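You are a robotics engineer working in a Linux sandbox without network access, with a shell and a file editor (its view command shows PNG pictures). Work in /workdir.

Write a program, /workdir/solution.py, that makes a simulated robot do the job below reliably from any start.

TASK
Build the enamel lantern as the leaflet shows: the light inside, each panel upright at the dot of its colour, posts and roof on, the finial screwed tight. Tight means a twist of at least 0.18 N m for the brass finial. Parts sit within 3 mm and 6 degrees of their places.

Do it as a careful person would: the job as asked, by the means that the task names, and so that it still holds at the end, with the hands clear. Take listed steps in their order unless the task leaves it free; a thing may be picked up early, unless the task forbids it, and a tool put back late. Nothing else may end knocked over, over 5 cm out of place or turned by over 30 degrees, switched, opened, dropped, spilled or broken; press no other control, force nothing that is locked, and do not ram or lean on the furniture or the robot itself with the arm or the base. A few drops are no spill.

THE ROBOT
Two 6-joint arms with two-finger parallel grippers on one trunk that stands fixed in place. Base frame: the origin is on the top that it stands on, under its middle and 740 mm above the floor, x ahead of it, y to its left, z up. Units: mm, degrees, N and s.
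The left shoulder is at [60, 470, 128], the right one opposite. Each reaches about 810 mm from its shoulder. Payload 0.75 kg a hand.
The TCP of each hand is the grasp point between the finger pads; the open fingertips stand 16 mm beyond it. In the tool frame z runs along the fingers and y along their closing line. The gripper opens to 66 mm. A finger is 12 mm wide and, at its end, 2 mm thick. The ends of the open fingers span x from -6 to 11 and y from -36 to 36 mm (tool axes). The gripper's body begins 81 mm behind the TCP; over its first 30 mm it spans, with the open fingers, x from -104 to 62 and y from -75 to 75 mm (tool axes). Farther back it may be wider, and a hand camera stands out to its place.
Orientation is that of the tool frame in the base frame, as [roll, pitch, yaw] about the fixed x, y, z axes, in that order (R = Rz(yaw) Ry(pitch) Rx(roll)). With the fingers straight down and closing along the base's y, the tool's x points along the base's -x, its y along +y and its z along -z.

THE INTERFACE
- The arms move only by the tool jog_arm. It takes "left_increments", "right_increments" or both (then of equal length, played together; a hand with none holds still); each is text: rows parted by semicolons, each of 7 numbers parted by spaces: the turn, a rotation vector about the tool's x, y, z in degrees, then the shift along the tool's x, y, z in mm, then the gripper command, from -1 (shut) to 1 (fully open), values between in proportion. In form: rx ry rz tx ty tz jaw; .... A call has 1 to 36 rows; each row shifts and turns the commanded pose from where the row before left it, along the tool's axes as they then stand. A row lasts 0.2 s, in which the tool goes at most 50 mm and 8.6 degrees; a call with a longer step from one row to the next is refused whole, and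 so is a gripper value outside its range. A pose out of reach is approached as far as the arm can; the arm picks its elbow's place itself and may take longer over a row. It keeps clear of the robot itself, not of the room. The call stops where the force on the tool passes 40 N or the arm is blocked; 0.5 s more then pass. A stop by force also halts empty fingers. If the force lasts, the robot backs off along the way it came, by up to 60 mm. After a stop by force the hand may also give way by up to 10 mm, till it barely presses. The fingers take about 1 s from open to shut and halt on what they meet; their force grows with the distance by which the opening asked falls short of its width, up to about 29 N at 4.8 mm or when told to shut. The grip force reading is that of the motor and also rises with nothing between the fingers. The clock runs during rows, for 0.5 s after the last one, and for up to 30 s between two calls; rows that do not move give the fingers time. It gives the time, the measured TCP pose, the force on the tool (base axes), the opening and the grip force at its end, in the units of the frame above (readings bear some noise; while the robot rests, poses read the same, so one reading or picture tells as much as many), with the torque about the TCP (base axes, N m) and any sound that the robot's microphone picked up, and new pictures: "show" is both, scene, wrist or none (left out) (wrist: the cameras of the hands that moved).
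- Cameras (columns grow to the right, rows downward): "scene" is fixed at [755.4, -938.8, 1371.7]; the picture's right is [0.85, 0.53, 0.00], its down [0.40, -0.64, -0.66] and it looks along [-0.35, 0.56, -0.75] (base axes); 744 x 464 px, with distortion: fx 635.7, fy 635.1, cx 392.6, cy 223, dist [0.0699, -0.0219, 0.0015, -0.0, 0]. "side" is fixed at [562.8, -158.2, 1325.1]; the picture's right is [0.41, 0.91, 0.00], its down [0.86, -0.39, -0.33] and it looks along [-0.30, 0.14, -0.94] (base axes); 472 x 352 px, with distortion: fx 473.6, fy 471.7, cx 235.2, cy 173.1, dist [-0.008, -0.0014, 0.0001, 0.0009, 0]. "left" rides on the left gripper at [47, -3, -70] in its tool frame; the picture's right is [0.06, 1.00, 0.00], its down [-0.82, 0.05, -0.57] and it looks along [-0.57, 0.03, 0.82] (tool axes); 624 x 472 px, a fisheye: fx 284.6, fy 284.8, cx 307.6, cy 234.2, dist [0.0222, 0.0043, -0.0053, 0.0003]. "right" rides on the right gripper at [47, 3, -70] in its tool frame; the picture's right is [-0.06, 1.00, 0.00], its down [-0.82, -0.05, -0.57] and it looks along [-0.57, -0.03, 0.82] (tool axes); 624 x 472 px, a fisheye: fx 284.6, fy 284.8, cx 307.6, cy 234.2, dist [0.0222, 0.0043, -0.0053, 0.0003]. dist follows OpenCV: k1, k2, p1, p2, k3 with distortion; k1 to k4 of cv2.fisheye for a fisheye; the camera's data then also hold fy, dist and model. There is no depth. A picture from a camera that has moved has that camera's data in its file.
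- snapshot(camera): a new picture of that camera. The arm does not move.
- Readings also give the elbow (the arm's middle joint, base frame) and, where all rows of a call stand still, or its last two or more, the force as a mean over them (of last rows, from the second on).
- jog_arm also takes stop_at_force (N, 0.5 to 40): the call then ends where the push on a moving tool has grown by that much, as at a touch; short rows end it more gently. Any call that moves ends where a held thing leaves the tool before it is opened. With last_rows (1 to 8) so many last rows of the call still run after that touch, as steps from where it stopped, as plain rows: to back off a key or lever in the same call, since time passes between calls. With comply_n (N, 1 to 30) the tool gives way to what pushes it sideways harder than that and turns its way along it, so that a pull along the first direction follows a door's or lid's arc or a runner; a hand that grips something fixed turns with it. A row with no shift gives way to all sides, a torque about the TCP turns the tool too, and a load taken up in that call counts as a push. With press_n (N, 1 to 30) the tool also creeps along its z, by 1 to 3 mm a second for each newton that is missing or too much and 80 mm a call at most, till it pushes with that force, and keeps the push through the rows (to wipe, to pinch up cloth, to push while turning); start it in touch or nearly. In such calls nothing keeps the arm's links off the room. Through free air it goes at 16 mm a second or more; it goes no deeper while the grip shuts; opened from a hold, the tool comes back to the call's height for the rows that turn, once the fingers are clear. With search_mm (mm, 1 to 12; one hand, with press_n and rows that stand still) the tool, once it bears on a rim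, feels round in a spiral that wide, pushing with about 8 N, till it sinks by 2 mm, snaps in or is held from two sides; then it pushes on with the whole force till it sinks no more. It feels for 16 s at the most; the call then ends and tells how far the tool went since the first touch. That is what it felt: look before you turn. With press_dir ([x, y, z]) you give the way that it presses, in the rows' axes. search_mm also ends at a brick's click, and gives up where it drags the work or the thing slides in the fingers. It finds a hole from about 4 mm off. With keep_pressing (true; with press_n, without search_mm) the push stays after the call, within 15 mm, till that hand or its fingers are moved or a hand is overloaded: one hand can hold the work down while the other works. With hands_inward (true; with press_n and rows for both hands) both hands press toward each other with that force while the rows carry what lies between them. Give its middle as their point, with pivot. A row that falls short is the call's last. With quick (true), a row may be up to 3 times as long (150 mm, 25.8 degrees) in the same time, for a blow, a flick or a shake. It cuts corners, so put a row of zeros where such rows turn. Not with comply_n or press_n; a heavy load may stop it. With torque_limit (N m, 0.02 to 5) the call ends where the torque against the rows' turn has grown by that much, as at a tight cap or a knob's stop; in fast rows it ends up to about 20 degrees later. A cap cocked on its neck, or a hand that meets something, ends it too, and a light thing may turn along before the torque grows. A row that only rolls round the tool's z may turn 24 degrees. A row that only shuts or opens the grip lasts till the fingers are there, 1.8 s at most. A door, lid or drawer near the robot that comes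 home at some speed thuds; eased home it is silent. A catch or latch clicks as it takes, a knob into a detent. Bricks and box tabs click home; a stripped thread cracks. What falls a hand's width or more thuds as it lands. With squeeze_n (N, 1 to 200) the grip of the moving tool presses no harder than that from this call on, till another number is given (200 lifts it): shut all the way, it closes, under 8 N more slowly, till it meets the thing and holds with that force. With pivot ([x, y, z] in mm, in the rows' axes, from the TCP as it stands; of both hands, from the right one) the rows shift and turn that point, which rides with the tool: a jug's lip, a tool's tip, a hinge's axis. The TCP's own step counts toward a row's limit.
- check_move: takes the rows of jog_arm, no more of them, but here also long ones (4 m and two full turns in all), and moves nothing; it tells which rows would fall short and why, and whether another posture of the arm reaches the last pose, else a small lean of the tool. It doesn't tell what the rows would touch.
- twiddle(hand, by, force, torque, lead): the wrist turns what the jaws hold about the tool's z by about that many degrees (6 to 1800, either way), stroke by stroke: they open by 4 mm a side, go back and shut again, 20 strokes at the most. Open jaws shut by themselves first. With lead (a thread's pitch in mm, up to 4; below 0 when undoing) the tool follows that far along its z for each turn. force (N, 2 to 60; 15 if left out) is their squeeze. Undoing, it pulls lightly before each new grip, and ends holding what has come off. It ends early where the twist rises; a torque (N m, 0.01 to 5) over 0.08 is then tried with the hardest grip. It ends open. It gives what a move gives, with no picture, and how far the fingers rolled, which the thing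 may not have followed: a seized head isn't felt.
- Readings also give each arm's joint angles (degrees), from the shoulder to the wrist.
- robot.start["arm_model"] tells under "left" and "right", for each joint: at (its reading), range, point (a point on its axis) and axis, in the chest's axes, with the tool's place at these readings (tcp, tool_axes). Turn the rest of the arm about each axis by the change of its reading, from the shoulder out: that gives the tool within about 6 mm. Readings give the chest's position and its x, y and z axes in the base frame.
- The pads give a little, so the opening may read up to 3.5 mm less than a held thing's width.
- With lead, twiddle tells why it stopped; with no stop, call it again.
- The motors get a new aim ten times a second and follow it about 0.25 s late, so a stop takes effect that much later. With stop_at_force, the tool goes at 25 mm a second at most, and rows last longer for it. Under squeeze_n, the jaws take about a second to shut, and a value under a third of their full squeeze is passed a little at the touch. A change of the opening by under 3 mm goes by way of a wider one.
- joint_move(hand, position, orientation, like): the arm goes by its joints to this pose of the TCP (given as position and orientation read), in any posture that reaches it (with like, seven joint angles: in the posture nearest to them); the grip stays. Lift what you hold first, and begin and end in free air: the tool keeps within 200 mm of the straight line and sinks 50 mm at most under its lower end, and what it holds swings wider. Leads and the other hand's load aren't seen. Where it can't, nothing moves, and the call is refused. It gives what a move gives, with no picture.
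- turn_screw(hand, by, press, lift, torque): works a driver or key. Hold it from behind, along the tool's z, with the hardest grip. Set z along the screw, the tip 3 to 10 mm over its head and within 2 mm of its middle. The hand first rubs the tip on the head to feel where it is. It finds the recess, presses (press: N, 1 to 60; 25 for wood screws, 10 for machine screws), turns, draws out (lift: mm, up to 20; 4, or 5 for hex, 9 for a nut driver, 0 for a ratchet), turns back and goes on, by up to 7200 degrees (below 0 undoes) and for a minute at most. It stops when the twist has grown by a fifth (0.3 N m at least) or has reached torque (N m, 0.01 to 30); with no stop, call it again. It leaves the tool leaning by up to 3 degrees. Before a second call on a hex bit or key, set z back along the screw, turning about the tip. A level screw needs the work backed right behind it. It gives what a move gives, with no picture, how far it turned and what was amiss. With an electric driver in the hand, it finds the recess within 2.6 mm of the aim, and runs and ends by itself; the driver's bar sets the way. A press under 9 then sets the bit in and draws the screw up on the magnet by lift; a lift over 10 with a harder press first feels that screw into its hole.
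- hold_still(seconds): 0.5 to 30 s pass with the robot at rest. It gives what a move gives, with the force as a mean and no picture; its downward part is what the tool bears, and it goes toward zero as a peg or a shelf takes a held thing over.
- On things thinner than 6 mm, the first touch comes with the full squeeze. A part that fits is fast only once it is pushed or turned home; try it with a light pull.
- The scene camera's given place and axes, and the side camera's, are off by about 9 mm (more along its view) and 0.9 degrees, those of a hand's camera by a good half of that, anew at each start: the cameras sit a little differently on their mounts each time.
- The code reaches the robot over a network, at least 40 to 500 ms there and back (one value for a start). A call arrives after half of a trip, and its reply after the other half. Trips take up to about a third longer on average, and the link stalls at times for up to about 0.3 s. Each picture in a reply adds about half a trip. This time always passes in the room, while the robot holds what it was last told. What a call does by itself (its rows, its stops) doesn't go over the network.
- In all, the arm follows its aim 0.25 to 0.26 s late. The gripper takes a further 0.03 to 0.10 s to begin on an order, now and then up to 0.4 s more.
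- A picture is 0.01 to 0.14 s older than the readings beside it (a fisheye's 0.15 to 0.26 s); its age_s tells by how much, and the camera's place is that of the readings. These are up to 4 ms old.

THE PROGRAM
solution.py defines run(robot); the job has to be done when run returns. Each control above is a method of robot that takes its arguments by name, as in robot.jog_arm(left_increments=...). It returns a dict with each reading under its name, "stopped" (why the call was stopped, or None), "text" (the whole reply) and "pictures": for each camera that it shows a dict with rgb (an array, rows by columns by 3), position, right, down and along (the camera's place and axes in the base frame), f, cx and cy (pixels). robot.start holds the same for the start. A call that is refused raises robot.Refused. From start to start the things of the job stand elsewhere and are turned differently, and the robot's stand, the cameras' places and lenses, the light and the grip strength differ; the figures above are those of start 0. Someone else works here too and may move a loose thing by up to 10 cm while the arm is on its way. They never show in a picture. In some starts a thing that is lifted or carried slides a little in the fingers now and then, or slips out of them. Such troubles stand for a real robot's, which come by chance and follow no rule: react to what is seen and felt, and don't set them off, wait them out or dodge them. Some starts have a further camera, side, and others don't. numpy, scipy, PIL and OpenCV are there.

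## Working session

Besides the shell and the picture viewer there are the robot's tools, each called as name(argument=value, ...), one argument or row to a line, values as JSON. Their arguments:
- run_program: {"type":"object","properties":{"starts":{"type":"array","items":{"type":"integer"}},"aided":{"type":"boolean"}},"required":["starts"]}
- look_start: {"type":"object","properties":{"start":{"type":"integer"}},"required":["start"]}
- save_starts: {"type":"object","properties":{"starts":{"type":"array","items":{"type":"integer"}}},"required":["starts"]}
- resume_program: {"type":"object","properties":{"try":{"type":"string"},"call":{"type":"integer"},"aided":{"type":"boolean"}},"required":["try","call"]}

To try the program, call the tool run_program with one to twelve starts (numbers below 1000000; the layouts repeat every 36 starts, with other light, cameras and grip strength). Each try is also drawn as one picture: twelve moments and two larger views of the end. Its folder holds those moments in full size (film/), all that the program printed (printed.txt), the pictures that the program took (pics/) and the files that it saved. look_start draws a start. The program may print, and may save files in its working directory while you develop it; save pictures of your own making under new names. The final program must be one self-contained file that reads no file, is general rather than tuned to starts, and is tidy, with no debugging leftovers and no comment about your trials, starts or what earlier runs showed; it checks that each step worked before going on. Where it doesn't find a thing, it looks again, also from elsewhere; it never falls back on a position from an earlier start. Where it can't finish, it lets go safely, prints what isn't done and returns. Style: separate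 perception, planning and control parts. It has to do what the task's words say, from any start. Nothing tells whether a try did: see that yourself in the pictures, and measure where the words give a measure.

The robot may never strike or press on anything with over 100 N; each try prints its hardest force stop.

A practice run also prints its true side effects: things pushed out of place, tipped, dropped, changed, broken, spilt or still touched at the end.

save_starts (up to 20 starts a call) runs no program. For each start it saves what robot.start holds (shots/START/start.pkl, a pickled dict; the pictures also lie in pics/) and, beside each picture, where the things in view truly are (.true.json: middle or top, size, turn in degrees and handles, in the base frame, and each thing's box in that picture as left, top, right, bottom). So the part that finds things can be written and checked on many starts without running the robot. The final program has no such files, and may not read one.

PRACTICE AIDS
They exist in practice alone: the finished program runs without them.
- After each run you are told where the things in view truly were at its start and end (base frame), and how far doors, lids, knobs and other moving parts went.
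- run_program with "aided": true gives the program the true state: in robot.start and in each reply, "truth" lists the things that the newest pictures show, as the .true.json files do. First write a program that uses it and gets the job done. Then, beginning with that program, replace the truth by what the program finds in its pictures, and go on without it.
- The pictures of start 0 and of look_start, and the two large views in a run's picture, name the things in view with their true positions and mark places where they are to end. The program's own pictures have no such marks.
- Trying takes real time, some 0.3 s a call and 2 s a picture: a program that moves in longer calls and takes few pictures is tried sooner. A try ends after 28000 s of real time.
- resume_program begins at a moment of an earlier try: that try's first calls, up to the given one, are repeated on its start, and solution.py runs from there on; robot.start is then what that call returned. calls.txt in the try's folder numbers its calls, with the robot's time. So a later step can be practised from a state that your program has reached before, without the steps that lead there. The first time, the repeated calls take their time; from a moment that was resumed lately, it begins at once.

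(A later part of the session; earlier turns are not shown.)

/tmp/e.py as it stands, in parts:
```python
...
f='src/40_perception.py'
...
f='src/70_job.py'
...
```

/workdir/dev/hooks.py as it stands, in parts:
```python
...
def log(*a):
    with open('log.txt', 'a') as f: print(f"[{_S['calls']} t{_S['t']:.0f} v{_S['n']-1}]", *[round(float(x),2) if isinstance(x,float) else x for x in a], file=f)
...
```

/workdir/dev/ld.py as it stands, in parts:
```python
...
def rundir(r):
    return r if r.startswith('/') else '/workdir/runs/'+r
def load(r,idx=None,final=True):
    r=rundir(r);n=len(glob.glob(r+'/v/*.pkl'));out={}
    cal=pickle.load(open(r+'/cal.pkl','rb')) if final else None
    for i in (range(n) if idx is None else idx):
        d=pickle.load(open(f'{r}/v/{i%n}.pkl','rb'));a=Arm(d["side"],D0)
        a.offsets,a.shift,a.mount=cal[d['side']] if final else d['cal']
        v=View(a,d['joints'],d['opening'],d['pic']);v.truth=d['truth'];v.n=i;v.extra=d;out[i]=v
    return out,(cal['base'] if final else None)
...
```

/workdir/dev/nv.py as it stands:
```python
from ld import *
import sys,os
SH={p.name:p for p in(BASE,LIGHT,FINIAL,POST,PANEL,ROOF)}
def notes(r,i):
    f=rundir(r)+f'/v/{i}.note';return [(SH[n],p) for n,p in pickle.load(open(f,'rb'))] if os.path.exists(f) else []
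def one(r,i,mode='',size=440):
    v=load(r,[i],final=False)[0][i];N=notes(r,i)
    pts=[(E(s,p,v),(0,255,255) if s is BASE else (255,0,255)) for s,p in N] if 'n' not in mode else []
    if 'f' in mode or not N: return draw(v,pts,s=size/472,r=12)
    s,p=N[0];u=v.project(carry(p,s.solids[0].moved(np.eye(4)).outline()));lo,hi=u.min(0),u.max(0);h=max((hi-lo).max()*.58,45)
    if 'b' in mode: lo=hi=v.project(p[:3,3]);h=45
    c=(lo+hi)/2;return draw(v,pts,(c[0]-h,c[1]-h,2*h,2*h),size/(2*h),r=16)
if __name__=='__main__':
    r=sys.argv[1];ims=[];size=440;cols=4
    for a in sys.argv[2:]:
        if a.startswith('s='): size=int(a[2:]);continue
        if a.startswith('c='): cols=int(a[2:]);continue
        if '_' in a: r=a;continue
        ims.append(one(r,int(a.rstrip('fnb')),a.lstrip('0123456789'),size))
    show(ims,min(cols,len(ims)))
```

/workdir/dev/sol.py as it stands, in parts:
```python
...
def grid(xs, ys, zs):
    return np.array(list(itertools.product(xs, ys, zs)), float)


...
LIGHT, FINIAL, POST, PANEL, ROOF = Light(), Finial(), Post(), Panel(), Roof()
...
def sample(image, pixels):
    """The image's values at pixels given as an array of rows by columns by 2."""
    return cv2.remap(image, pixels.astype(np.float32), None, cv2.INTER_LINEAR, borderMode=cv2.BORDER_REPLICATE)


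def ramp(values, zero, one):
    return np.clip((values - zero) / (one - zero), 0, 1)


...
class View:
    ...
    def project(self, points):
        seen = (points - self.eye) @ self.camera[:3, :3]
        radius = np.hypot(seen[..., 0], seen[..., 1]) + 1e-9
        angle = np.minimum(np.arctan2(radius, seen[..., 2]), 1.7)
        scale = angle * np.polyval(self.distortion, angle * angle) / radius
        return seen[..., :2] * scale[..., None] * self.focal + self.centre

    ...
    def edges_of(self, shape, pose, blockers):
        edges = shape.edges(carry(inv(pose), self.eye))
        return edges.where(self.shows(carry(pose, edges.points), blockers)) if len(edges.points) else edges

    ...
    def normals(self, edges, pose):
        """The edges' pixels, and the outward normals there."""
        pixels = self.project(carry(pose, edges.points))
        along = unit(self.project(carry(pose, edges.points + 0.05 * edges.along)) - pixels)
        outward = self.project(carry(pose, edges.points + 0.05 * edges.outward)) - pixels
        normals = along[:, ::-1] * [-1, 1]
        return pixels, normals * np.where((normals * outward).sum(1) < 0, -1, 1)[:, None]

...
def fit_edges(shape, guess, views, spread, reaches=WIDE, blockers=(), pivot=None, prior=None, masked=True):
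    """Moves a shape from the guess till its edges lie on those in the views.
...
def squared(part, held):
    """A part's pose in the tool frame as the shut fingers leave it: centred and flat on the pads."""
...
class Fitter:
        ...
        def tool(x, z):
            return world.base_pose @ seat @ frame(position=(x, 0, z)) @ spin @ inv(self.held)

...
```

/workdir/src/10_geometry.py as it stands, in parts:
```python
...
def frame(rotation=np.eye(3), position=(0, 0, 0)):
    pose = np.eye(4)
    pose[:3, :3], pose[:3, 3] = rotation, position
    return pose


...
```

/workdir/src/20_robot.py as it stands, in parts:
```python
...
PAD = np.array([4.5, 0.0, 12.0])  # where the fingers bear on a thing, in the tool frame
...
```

View /workdir/pics/m.png

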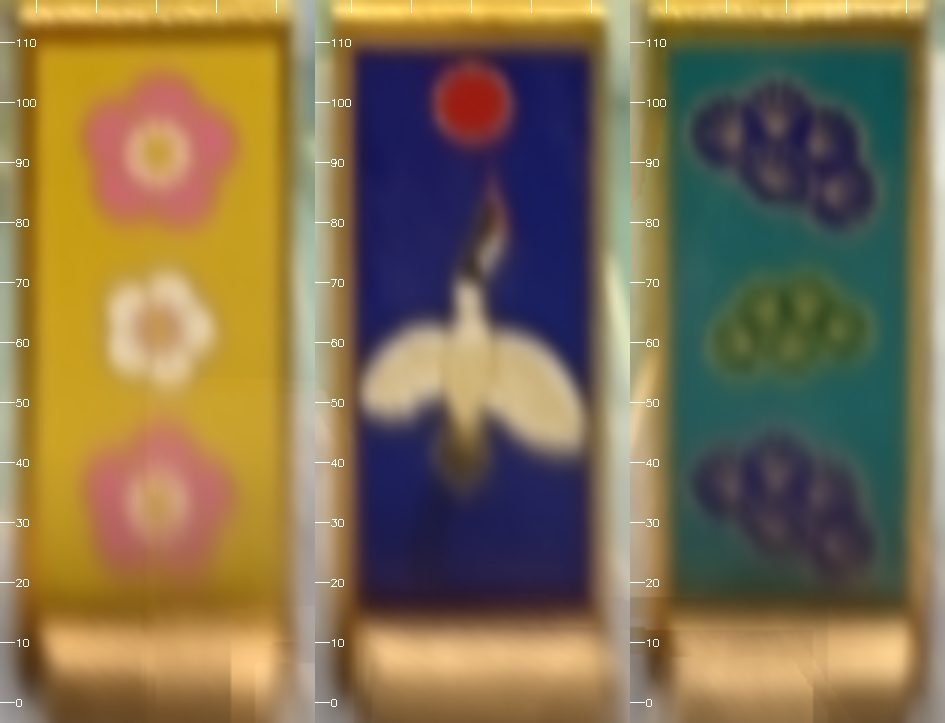

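```bash
cd /workdir/dev; cat > t35.py <<'EOF'
from ld import *
from nv import notes
import re,sys
PINK,CREAM,NAVY=(143,86,78),(160,142,112),(43,36,52)
DES={'yellow':((146,116,25),[(0,91.5,12,12,PINK),(0,33,12,12,PINK),(0,62,8.8,8.8,CREAM),(0,91.5,4.5,4.5,(155,125,75)),(0,33,4.5,4.5,(155,125,75)),(0,62,3.8,3.8,(145,110,65))]),
 'blue':((20,21,66),[(0,99.5,6.4,6.4,(112,20,12)),(-10.5,55,8,7,CREAM),(11,52,8.5,8.5,CREAM),(-.5,56,3.5,14,CREAM)]),
 'teal':((26,65,64),[(-4,93.5,11.5,9,NAVY),(8.5,87,6.5,9,NAVY),(.7,63,13,8,(45,60,30)),(-4,35,11.5,9,NAVY),(8.5,28.5,6.5,9,NAVY)])}
us=np.r_[-21.6,np.linspace(-18,18,13),21.6];zs=np.linspace(3.5,111.5,28)
G=grid([3.15],us,zs)
def tex(c):
    T=np.tile(np.array(DES[c][0],float),(len(G),1))
    for u,z,a,b,col in DES[c][1]:
        T+=ramp(np.hypot((G[:,1]-u)/a,(G[:,2]-z)/b),1.12,.88)[:,None]*(col-T)
    T[(abs(G[:,1])>20.2)|(G[:,2]<7)|(G[:,2]>109.2)]=(100,78,38)
    return T.reshape(len(us),len(zs),3)
TEX={c:tex(c) for c in DES}
OPP=np.array([[.4,.4,.4],[1,-1,0],[.6,.6,-1.2]])
def ncc(c,poses,v,mode):
    face=np.sign(np.einsum('nk,nk->n',v.eye-poses[:,:3,3],poses[:,:3,0]))
    P=(G*np.c_[face,face,np.ones(len(face))][:,None])@poses[:,:3,:3].transpose(0,2,1)+poses[:,None,:3,3]
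    o=sample(v.rgb,v.project(P)).reshape(len(poses),len(us),len(zs),3)@OPP.T;m=TEX[c]@OPP.T
    if mode==0: o=o-o.mean((1,2),keepdims=True);m=m-m.mean((0,1),keepdims=True)
    else: o=o-o.mean(1,keepdims=True);m=m-m.mean(0,keepdims=True)
    return (o*m).sum((1,2,3))/np.sqrt((o*o).sum((1,2,3))*(m*m).sum()+1e3)
def slid(v,held,S):
    M=np.tile(np.eye(4),(len(S),1,1));M[:,:3,:3]=Rotation.from_rotvec(S[:,:1]*Y,degrees=True).as_matrix();M[:,0,3]=S[:,1];M[:,2,3]=S[:,2]
    return v.tool@frame(position=PAD)@M@frame(position=-PAD)@held
def cases(runs):
    for r in runs:
        held=None
        for l in open(rundir(r)+'/log.txt'):
            m=re.match(r'\[\d+ t\d+ v(\d+)\] pick (\w+) (panel)?',l)
            if m: col=m[2] if m[3] else None;held=None;pick=notes(r,int(m[1]))[0][1]
            m=re.match(r'\[\d+ t\d+ v(\d+)\]\s+held',l)
            if m and col:
                i=int(m[1]);v=load(r,[i],final=False)[0][i];p=inv(v.tool)@notes(r,i)[0][1]
                first=held is None
                if first: held=squared(PANEL,p)
                yield r,i,col,v,held,p,first
if __name__=='__main__':
  for r,i,col,v,held,p,first in cases(sys.argv[1:]):
    out=f'{r[-2:]} {i} {col[0]} '+('*' if first else ' ')
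    for mode in (0,1):
        S=grid(np.arange(-30,31,1.5),np.arange(-8,9,2),np.arange(-9,13,3));s=ncc(col,slid(v,held,S),v,mode)
        b=S[s.argmax()];far=abs(S[:,0]-b[0])>6;sec=s[far].max()
        for st in (1,.4,.15):
            F=b+grid(*[np.arange(-3,4)]*3)*[.6*st,.6*st,st];f=ncc(col,slid(v,held,F),v,mode);b=F[f.argmax()]
        out+=f' | {f.max():.2f} {sec:.2f} {b.round(1)} {(inv(v.tool)@slid(v,held,b[None])[0])[[0,2],3].round(1)}'
    print(out,'| was',p[[0,2],3].round(1))
EOF
time python3 t35.py 013_start4 013_start0
```

```text
t4 37 y * | 0.75 0.39 [-0.4  1.4 -3.2] [-10.2 112.9] | 0.80 0.45 [-0.4  1.5 -3.6] [ -9.9 112.5] | was [-10.8 116.2]
t4 38 y   | 0.74 0.34 [-0.9  1.  -2.1] [-11.4 113.9] | 0.80 0.43 [-0.3 -0.4  1.3] [-11.8 117.5] | was [-10.1 108.6]
t4 39 y   | 0.74 0.36 [-0.8  0.7 -1.5] [-11.5 114.5] | 0.81 0.44 [-0.4  0.4 -1. ] [-11.1 115.1] | was [-10.1 109.1]
t4 40 y   | 0.69 0.37 [-0.9  0.7 -1.4] [-11.7 114.6] | 0.79 0.46 [-0.6  0.6 -1.2] [-11.3 114.9] | was [-10.2 109.4]
t4 41 y   | 0.70 0.36 [-0.9  0.7 -1.4] [-11.7 114.6] | 0.78 0.45 [-0.7  0.5 -0.9] [-11.5 115.1] | was [ -8.9 102.4]
t4 44 b * | 0.80 0.56 [-1.7  1.2 -0.9] [ 19.  114.7] | 0.74 0.51 [-0.3  0.1  0. ] [ 20.4 115.2] | was [ 20.9 115.1]
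t4 45 b   | 0.76 0.52 [ 1.   0.6 -2.3] [ 23.3 112.5] | 0.71 0.49 [-0.2  2.  -5. ] [ 22.5 110.2] | was [ 22.7 114.8]
t4 46 b   | 0.72 0.47 [-2.3  2.9 -5.2] [ 19.6 110.6] | 0.67 0.47 [-0.2  1.9 -4.2] [ 22.4 111. ] | was [ 21.5 114.8]
t4 47 b   | 0.75 0.47 [-1.3  2.4 -4.8] [ 21.  110.6] | 0.67 0.48 [-1.7  3.9 -8.5] [ 21.6 107.1] | was [ 22.6 114.7]
t4 48 b   | 0.74 0.47 [-1.5  2.4 -4.6] [ 20.6 110.9] | 0.68 0.49 [-1.1  2.7 -5.6] [ 21.6 109.8] | was [ 22.  114.8]
t4 51 t * | 0.62 0.23 [-5.4  1.1 -2.8] [-17.4 113.9] | 0.66 0.29 [-5.   1.  -2.6] [-16.7 114.4] | was [ -8.5 118.5]
t4 52 t   | 0.55 0.38 [-4.7  0.7 -2.5] [-16.6 114.5] | 0.59 0.41 [-4.8  1.1 -2.8] [-16.3 114.2] | was [ -6.4 118.7]
t4 53 t   | 0.55 0.34 [ 0.5 -0.8 -2.7] [ -8.3 115.9] | 0.59 0.37 [-3.8  0.2 -2.2] [-15.3 115.1] | was [ -5.3 118.8]
t4 54 t   | 0.55 0.40 [-3.8 -0.4 -2. ] [-15.9 115.4] | 0.60 0.51 [-4.4 -0.4 -0.8] [-16.9 116.4] | was [ -1.7 119. ]
t4 55 t   | 0.46 0.38 [-0.6 -1.8 -0.9] [-11.4 117.4] | 0.49 0.43 [-19.5   2.1   5.8] [-41.2 113.9] | was [  1.2 119.3]
t4 58 t * | 0.75 0.28 [-1.5  1.2 -2.4] [-11.1 113.4] | 0.76 0.33 [-1.3  1.3 -2.8] [-10.5 113.1] | was [ -9.5 116.2]
t4 59 t   | 0.65 0.28 [-1.2  1.8 -4.4] [ -9.9 111.6] | 0.68 0.42 [ 0.3  1.5 -4.8] [ -7.4 111.5] | was [-10.5 116.3]
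t4 60 t   | 0.53 0.28 [-1.6  2.1 -5.2] [-10.3 110.7] | 0.63 0.36 [ 1.   1.7 -5.1] [ -6.  111.3] | was [-10.2 116.4]
t4 61 t   | 0.54 0.32 [-0.8  1.7 -4.8] [ -9.2 111.3] | 0.57 0.33 [-1.4  2.2 -4.8] [ -9.8 111.1] | was [-10.2 116.2]
t4 62 t   | 0.53 0.33 [-1.   1.8 -4.8] [ -9.7 111.2] | 0.55 0.31 [-1.5  2.3 -5.3] [-10.  110.5] | was [-10.4 115.9]
t4 65 b * | 0.80 0.41 [-0.8  2.  -3.6] [ -6.4 119.1] | 0.76 0.33 [-0.4  2.  -4.2] [ -5.6 118.6] | was [ -6.8 122.9]
t4 66 b   | 0.79 0.37 [ 0.   1.2 -2.5] [ -5.6 120.4] | 0.76 0.39 [ 0.2  1.3 -2.9] [ -5.2 119.9] | was [ -5.8 123.1]
t4 67 b   | 0.77 0.39 [-0.7  2.2 -4.1] [ -5.9 118.6] | 0.76 0.44 [-0.1  2.1 -4.4] [ -4.9 118.5] | was [ -5.5 122.8]
t4 68 b   | 0.76 0.42 [-0.7  2.4 -4.5] [ -5.8 118.2] | 0.74 0.39 [-0.2  2.  -3.6] [ -5.3 119.2] | was [ -5.  123.4]
t4 69 b   | 0.76 0.43 [-0.6  2.4 -4.6] [ -5.6 118.1] | 0.73 0.40 [-0.3  2.  -3.6] [ -5.5 119.2] | was [ -6.  122.9]
t0 37 y * | 0.66 0.35 [-0.4  0.8 -2. ] [-23.5 110. ] | 0.69 0.41 [-0.4  0.9 -2.1] [-23.4 109.9] | was [-23.7 112.1]
t0 38 y   | 0.74 0.35 [-0.2 -0.6  0.5] [-24.7 112.5] | 0.76 0.42 [-0.2 -0.8  0.8] [-24.7 112.9] | was [-88.5  68.1]
t0 39 y   | 0.78 0.39 [-0.5  0.5 -1.6] [-24.1 110.2] | 0.85 0.47 [-0.2  1.2 -3.1] [-22.9 108.9] | was [-89.7  64.1]
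t0 40 y   | 0.78 0.40 [-0.5  0.5 -1.6] [-24.1 110.2] | 0.84 0.47 [-0.2  1.3 -3.2] [-22.8 108.8] | was [-93.6  55.9]
t0 41 y   | 0.78 0.41 [-0.5  0.5 -1.6] [-24.1 110.2] | 0.85 0.52 [-0.2  1.  -2.8] [-23.1 109.2] | was [-95.7  50.2]
t0 42 y   | 0.77 0.41 [-0.5  0.5 -1.6] [-24.  110.2] | 0.83 0.48 [-0.1 -0.1 -0.7] [-23.9 111.4] | was [-92.2  43.7]
t0 43 y   | 0.78 0.41 [-0.4  0.3 -1.2] [-24.2 110.7] | 0.84 0.55 [-0.2  1.2 -3.2] [-22.9 108.8] | was [-96.1  38.2]
t0 44 y   | 0.79 0.41 [-0.6  0.5 -1.6] [-24.2 110.2] | 0.86 0.52 [-0.2  0.9 -2.7] [-23.1 109.4] | was [-90.9  61.5]
real	0m11.399s
user	0m10.688s
sys	0m1.220s
```

```bash
cd /workdir/dev; cat > t36.py <<'EOF'
from t35 import *
def moved(poses,pts): return pts@poses[:,:3,:3].transpose(0,2,1)+poses[:,None,:3,3]
def outline(part,poses,v,centre):
    e=v.edges_of(part,centre,[]);px,n=v.normals(e,centre);P=v.project(moved(poses,e.points));t=n[:,::-1]*[-1,1]
    d=sample(v.rgb,P-1.0*n)-sample(v.rgb,P+1.0*n);a=norm(sample(v.rgb,P-1.0*t)-sample(v.rgb,P+1.0*t),axis=2)
    r=(d*e.tint).sum(2)+np.maximum(1-norm(e.tint,axis=1),0)*norm(d,axis=2)
    r=r-.7*a
    return (r/(abs(r)+25)).mean(1)
def cem(f,c,w,n=160,it=7):
    rng=np.random.default_rng(0);C=np.diag(np.square(w)*1.)
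    for _ in range(it):
        S=rng.multivariate_normal(c,C,n);s=f(S,c);b=np.argsort(s)[-16:];d=S[b]-c;c=S[b].mean(0);C=.25*C+.9*np.cov(S[b].T)+.1*d.T@d/16
    return f(c[None],c)[0],c
LAM=float(sys.argv[1])
def fit(col,v,held):
    S=grid(np.arange(-30,31,1.5),np.arange(-8,9,2),np.arange(-9,13,3));s=ncc(col,slid(v,held,S),v,0)
    starts=[np.zeros(3)]
    for k in range(2): b=S[s.argmax()];starts.append(b);s[abs(S[:,0]-b[0])<4]=-1
    def f(S,c):
        P=slid(v,held,S);return .5*(ncc(col,P,v,0)+ncc(col,P,v,1))+LAM*outline(PANEL,P,v,slid(v,held,c[None])[0])
    res=sorted([cem(f,c,[1.5,1.5,3]) for c in starts],key=lambda x:-x[0])
    return res
for r,i,col,v,held,p,first in cases(sys.argv[2:]):
    res=fit(col,v,held);s,b=res[0];P=slid(v,held,b[None]);sec=max([x[0] for x in res if abs(x[1][0]-b[0])>1.5],default=0)
    e=fit_edges(PANEL,P[0],[v],[.3,.7,.3,.5,.3,1],(2,1.5,1.5),pivot=v.tool@frame(position=PAD));q=inv(v.tool)@e.pose
    print(f'{r[-2:]} {i} {col[0]}','*' if first else ' ',f'{s:.2f} {sec:.2f} {ncc(col,P,v,0)[0]:.2f}',b.round(1),(inv(v.tool)@P[0])[[0,2],3].round(1),f'{e.share:.2f}',q[:3,3].round(1))
EOF
time python3 t36.py 1.5 013_start4 013_start0 013_start6
```

```text
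t4 37 y * 1.59 0.00 0.73 [-0.2  0.3 -0.2] [-10.8 115.9] 0.82 [-10.3   0.2 116.3]
t4 38 y   1.78 0.00 0.73 [-0.6  0.2 -0.6] [-11.6 115.4] 0.78 [-10.9   0.3 115.9]
t4 39 y   1.75 0.00 0.74 [-0.5  0.2 -0.6] [-11.5 115.5] 0.77 [-10.9   0.2 116.1]
t4 40 y   1.67 0.00 0.69 [-0.6  0.2 -0.6] [-11.7 115.4] 0.76 [-10.9   0.2 116.2]
t4 41 y   1.66 0.00 0.69 [-0.6  0.1 -0.5] [-11.8 115.5] 0.75 [-11.    0.2 116.2]
t4 44 b * 1.40 0.00 0.75 [-1.5 -0.1  0. ] [ 18.2 115.5] 0.69 [ 18.4  -1.3 115. ]
t4 45 b   1.42 0.00 0.75 [1.1 0.3 0.1] [ 23.2 114.9] 0.78 [ 22.7  -1.6 114.8]
t4 46 b   1.33 0.00 0.66 [-1.6  0.4 -0.7] [ 18.5 114.8] 0.71 [ 18.6  -0.9 115. ]
t4 47 b   1.42 0.00 0.73 [-0.3  0.3 -0.3] [ 20.8 114.9] 0.80 [ 21.7  -1.7 114.7]
t4 48 b   1.40 0.00 0.68 [ 0.3  0.5 -0.4] [ 21.9 114.6] 0.86 [ 22.   -1.6 114.8]
t4 51 t * 1.37 0.00 0.57 [-4.6  0.2 -1. ] [-16.8 116.1] 0.89 [-16.1   0.2 117.2]
t4 52 t   1.44 0.81 0.53 [-4.3  0.1 -0.9] [-16.3 116.3] 0.83 [-16.2   0.1 117. ]
t4 53 t   1.33 1.25 0.46 [-4.6  0.3 -1.2] [-16.7 115.9] 0.78 [-16.5   0.2 116.8]
t4 54 t   1.41 1.29 0.54 [-4.2 -0.  -0.8] [-16.3 116.4] 0.75 [-16.    0.1 117.2]
t4 55 t   1.29 1.11 0.36 [-19.5  -1.6  -1.1] [-44.9 106.9] 0.76 [-44.9  -0.2 107.7]
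t4 58 t * 1.43 0.00 0.73 [-1.2  0.4 -0.7] [-11.3 115.2] 0.76 [-11.1  -0.8 115.2]
t4 59 t   1.42 0.00 0.61 [ 0.8 -0.2  0.2] [ -8.3 116.6] 0.67 [ -8.    0.3 117.1]
t4 60 t   1.29 0.00 0.46 [-0.4  0.2 -0.5] [-10.2 115.6] 0.85 [ -9.8  -1.1 116.3]
t4 61 t   1.33 0.00 0.52 [-0.5  0.2 -0.5] [-10.4 115.6] 0.82 [ -9.8  -1.1 116.3]
t4 62 t   1.34 0.55 0.51 [-0.7  0.2 -0.5] [-10.7 115.6] 0.83 [-10.1  -1.1 115.8]
t4 65 b * 1.54 0.00 0.78 [ 0.2 -0.2  0.4] [ -6.6 123.3] 0.77 [ -6.7   0.2 123. ]
t4 66 b   1.61 0.00 0.77 [-0.4  0.3 -0.3] [ -7.2 122.5] 0.83 [ -6.3   0.2 122.7]
t4 67 b   1.63 0.00 0.75 [0.2 0.  0.1] [ -6.4 123. ] 0.79 [ -6.    0.1 123.2]
t4 68 b   1.53 0.00 0.75 [ 0.5 -0.1  0.2] [ -5.9 123.1] 0.76 [ -5.1   0.1 123.4]
t4 69 b   1.53 0.00 0.75 [-0.1  0.1 -0.1] [ -6.8 122.8] 0.77 [ -6.   0. 123.]
t0 37 y * 1.59 0.00 0.65 [-0.2  0.2 -0.3] [-24.  111.7] 0.90 [-23.7   1.  112.1]
t0 38 y   1.75 0.00 0.74 [-0.4 -0.1 -0.5] [-24.5 111.5] 0.86 [-24.3   1.  111.9]
t0 39 y   2.00 0.00 0.76 [-0.3  0.  -0.6] [-24.1 111.5] 0.79 [-23.9   1.  112.2]
t0 40 y   1.96 0.00 0.77 [-0.3  0.  -0.6] [-24.2 111.4] 0.78 [-23.8   0.8 112.3]
t0 41 y   1.97 0.00 0.78 [-0.4 -0.  -0.5] [-24.3 111.5] 0.77 [-23.8   0.8 112.2]
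t0 42 y   1.94 0.00 0.76 [-0.4 -0.  -0.5] [-24.3 111.5] 0.74 [-23.9   0.7 112.1]
t0 43 y   1.93 0.00 0.77 [-0.4 -0.  -0.5] [-24.3 111.4] 0.77 [-23.6   0.9 112.3]
t0 44 y   1.91 0.00 0.78 [-0.4  0.1 -0.6] [-24.4 111.3] 0.77 [-24.    0.8 112.2]
t6 37 t * 1.65 0.00 0.77 [-0.4 -0.1 -0.1] [ 20.6 114. ] 0.81 [ 21.3   0.5 114. ]
t6 38 t   1.45 0.00 0.57 [ 0.8 -0.   0.5] [ 22.8 114.2] 0.83 [ 23.1   0.5 114.1]
t6 39 t   1.35 0.00 0.56 [-0.3  0.3 -0.3] [ 21.  113.7] 0.81 [ 22.3   0.4 114. ]
t6 40 t   1.42 0.00 0.56 [ 0.4  0.3 -0.1] [ 22.2 113.8] 0.81 [ 22.8   0.4 114. ]
t6 41 t   1.40 0.00 0.56 [ 0.3  0.2 -0. ] [ 22.  113.9] 0.86 [ 22.4   0.4 114. ]
t6 44 y * 1.55 0.00 0.72 [0.2 0.  0.2] [  0.4 116.8] 0.86 [ -0.1   0.6 116.6]
t6 45 y   1.68 0.00 0.77 [-0.6  0.1 -0. ] [ -1.  116.4] 0.80 [  0.2   0.7 116.7]
t6 46 y   1.69 0.00 0.81 [-0.1 -0.   0.3] [ -0.2 116.8] 0.87 [  0.    0.7 116.5]
t6 47 y   1.59 0.00 0.75 [-0.7  0.1  0.1] [ -1.3 116.5] 0.72 [  0.2   0.7 116.5]
t6 48 y   1.57 0.00 0.73 [ 0.7 -0.3  0.7] [  0.8 117.2] 0.81 [  0.4   0.6 116.9]
t6 51 b * 1.67 0.00 0.80 [ 0.2 -0.1  0.2] [ 20.5 115.1] 0.88 [ 20.3  -0.6 115. ]
t6 52 b   1.41 0.00 0.75 [ 0.3 -0.   0.2] [ 20.9 115. ] 0.78 [ 20.7  -0.7 114.9]
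t6 53 b   1.46 0.00 0.77 [-0.3  0.2 -0.3] [ 20.1 114.8] 0.82 [ 20.4  -0.7 114.9]
t6 54 b   1.49 1.07 0.70 [ 0.6 -0.1  0.3] [ 21.3 115.1] 0.83 [ 21.2  -0.5 115. ]
t6 55 b   1.47 0.00 0.71 [ 0.3 -0.1  0.3] [ 20.7 115.1] 0.85 [ 20.9  -0.6 114.9]
t6 58 b * 1.46 0.00 0.76 [-0.1 -0.2  0.5] [-14.3 120.1] 0.77 [-13.8  -0.8 119.9]
t6 59 b   1.52 0.00 0.78 [ 0.6 -0.2  0.5] [-13.2 120.3] 0.78 [-12.9  -0.8 120.4]
t6 60 b   1.43 0.00 0.79 [ 0.6 -0.3  0.5] [-13.2 120.3] 0.77 [-13.1  -0.7 120.4]
t6 61 b   1.47 0.00 0.74 [0.1 0.  0.3] [-13.8 119.9] 0.70 [-13.6  -0.6 120. ]
t6 62 b   1.40 0.00 0.70 [-0.6  0.5 -0.4] [-14.6 119. ] 0.69 [-13.9  -0.9 119.7]
t6 65 y * 1.71 0.00 0.81 [-0.1 -0.   0.4] [-11.  115.6] 0.84 [-10.8   0.2 115.3]
t6 66 y   1.72 0.00 0.74 [-0.5  0.1 -0. ] [-11.6 115.1] 0.86 [-10.7   0.1 115.7]
t6 67 y   1.65 0.00 0.70 [-0.9  0.2 -0.4] [-12.1 114.6] 0.75 [-11.1   0.2 115.2]
t6 68 y   1.69 0.00 0.72 [-0.1 -0.  -0.1] [-11.  115.1] 0.80 [-10.7   0.2 115.6]
t6 69 y   1.60 0.00 0.64 [-0.8  0.1 -0.1] [-12.  114.9] 0.74 [-11.3   0.2 114.9]
t6 72 t * 1.63 0.00 0.75 [-0.2 -0.2  0.2] [ 22.7 114.9] 0.86 [ 23.2   0.1 114.7]
t6 73 t   1.60 0.00 0.66 [ 0.5  0.3 -0.1] [ 24.4 114.5] 0.87 [ 24.3   0.  114.5]
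t6 74 t   1.55 0.00 0.64 [-0.1  0.3 -0.3] [ 23.3 114.4] 0.83 [ 23.6   0.1 114.2]
t6 75 t   1.57 0.00 0.64 [ 0.3  0.2 -0.1] [ 23.9 114.5] 0.91 [ 24.2   0.1 114.4]
t6 76 t   1.55 0.00 0.65 [ 1.1  0.4 -0.6] [ 25.5 113.7] 0.81 [ 25.7   0.2 113.7]
real	0m31.510s
user	0m29.947s
sys	0m1.648s
```

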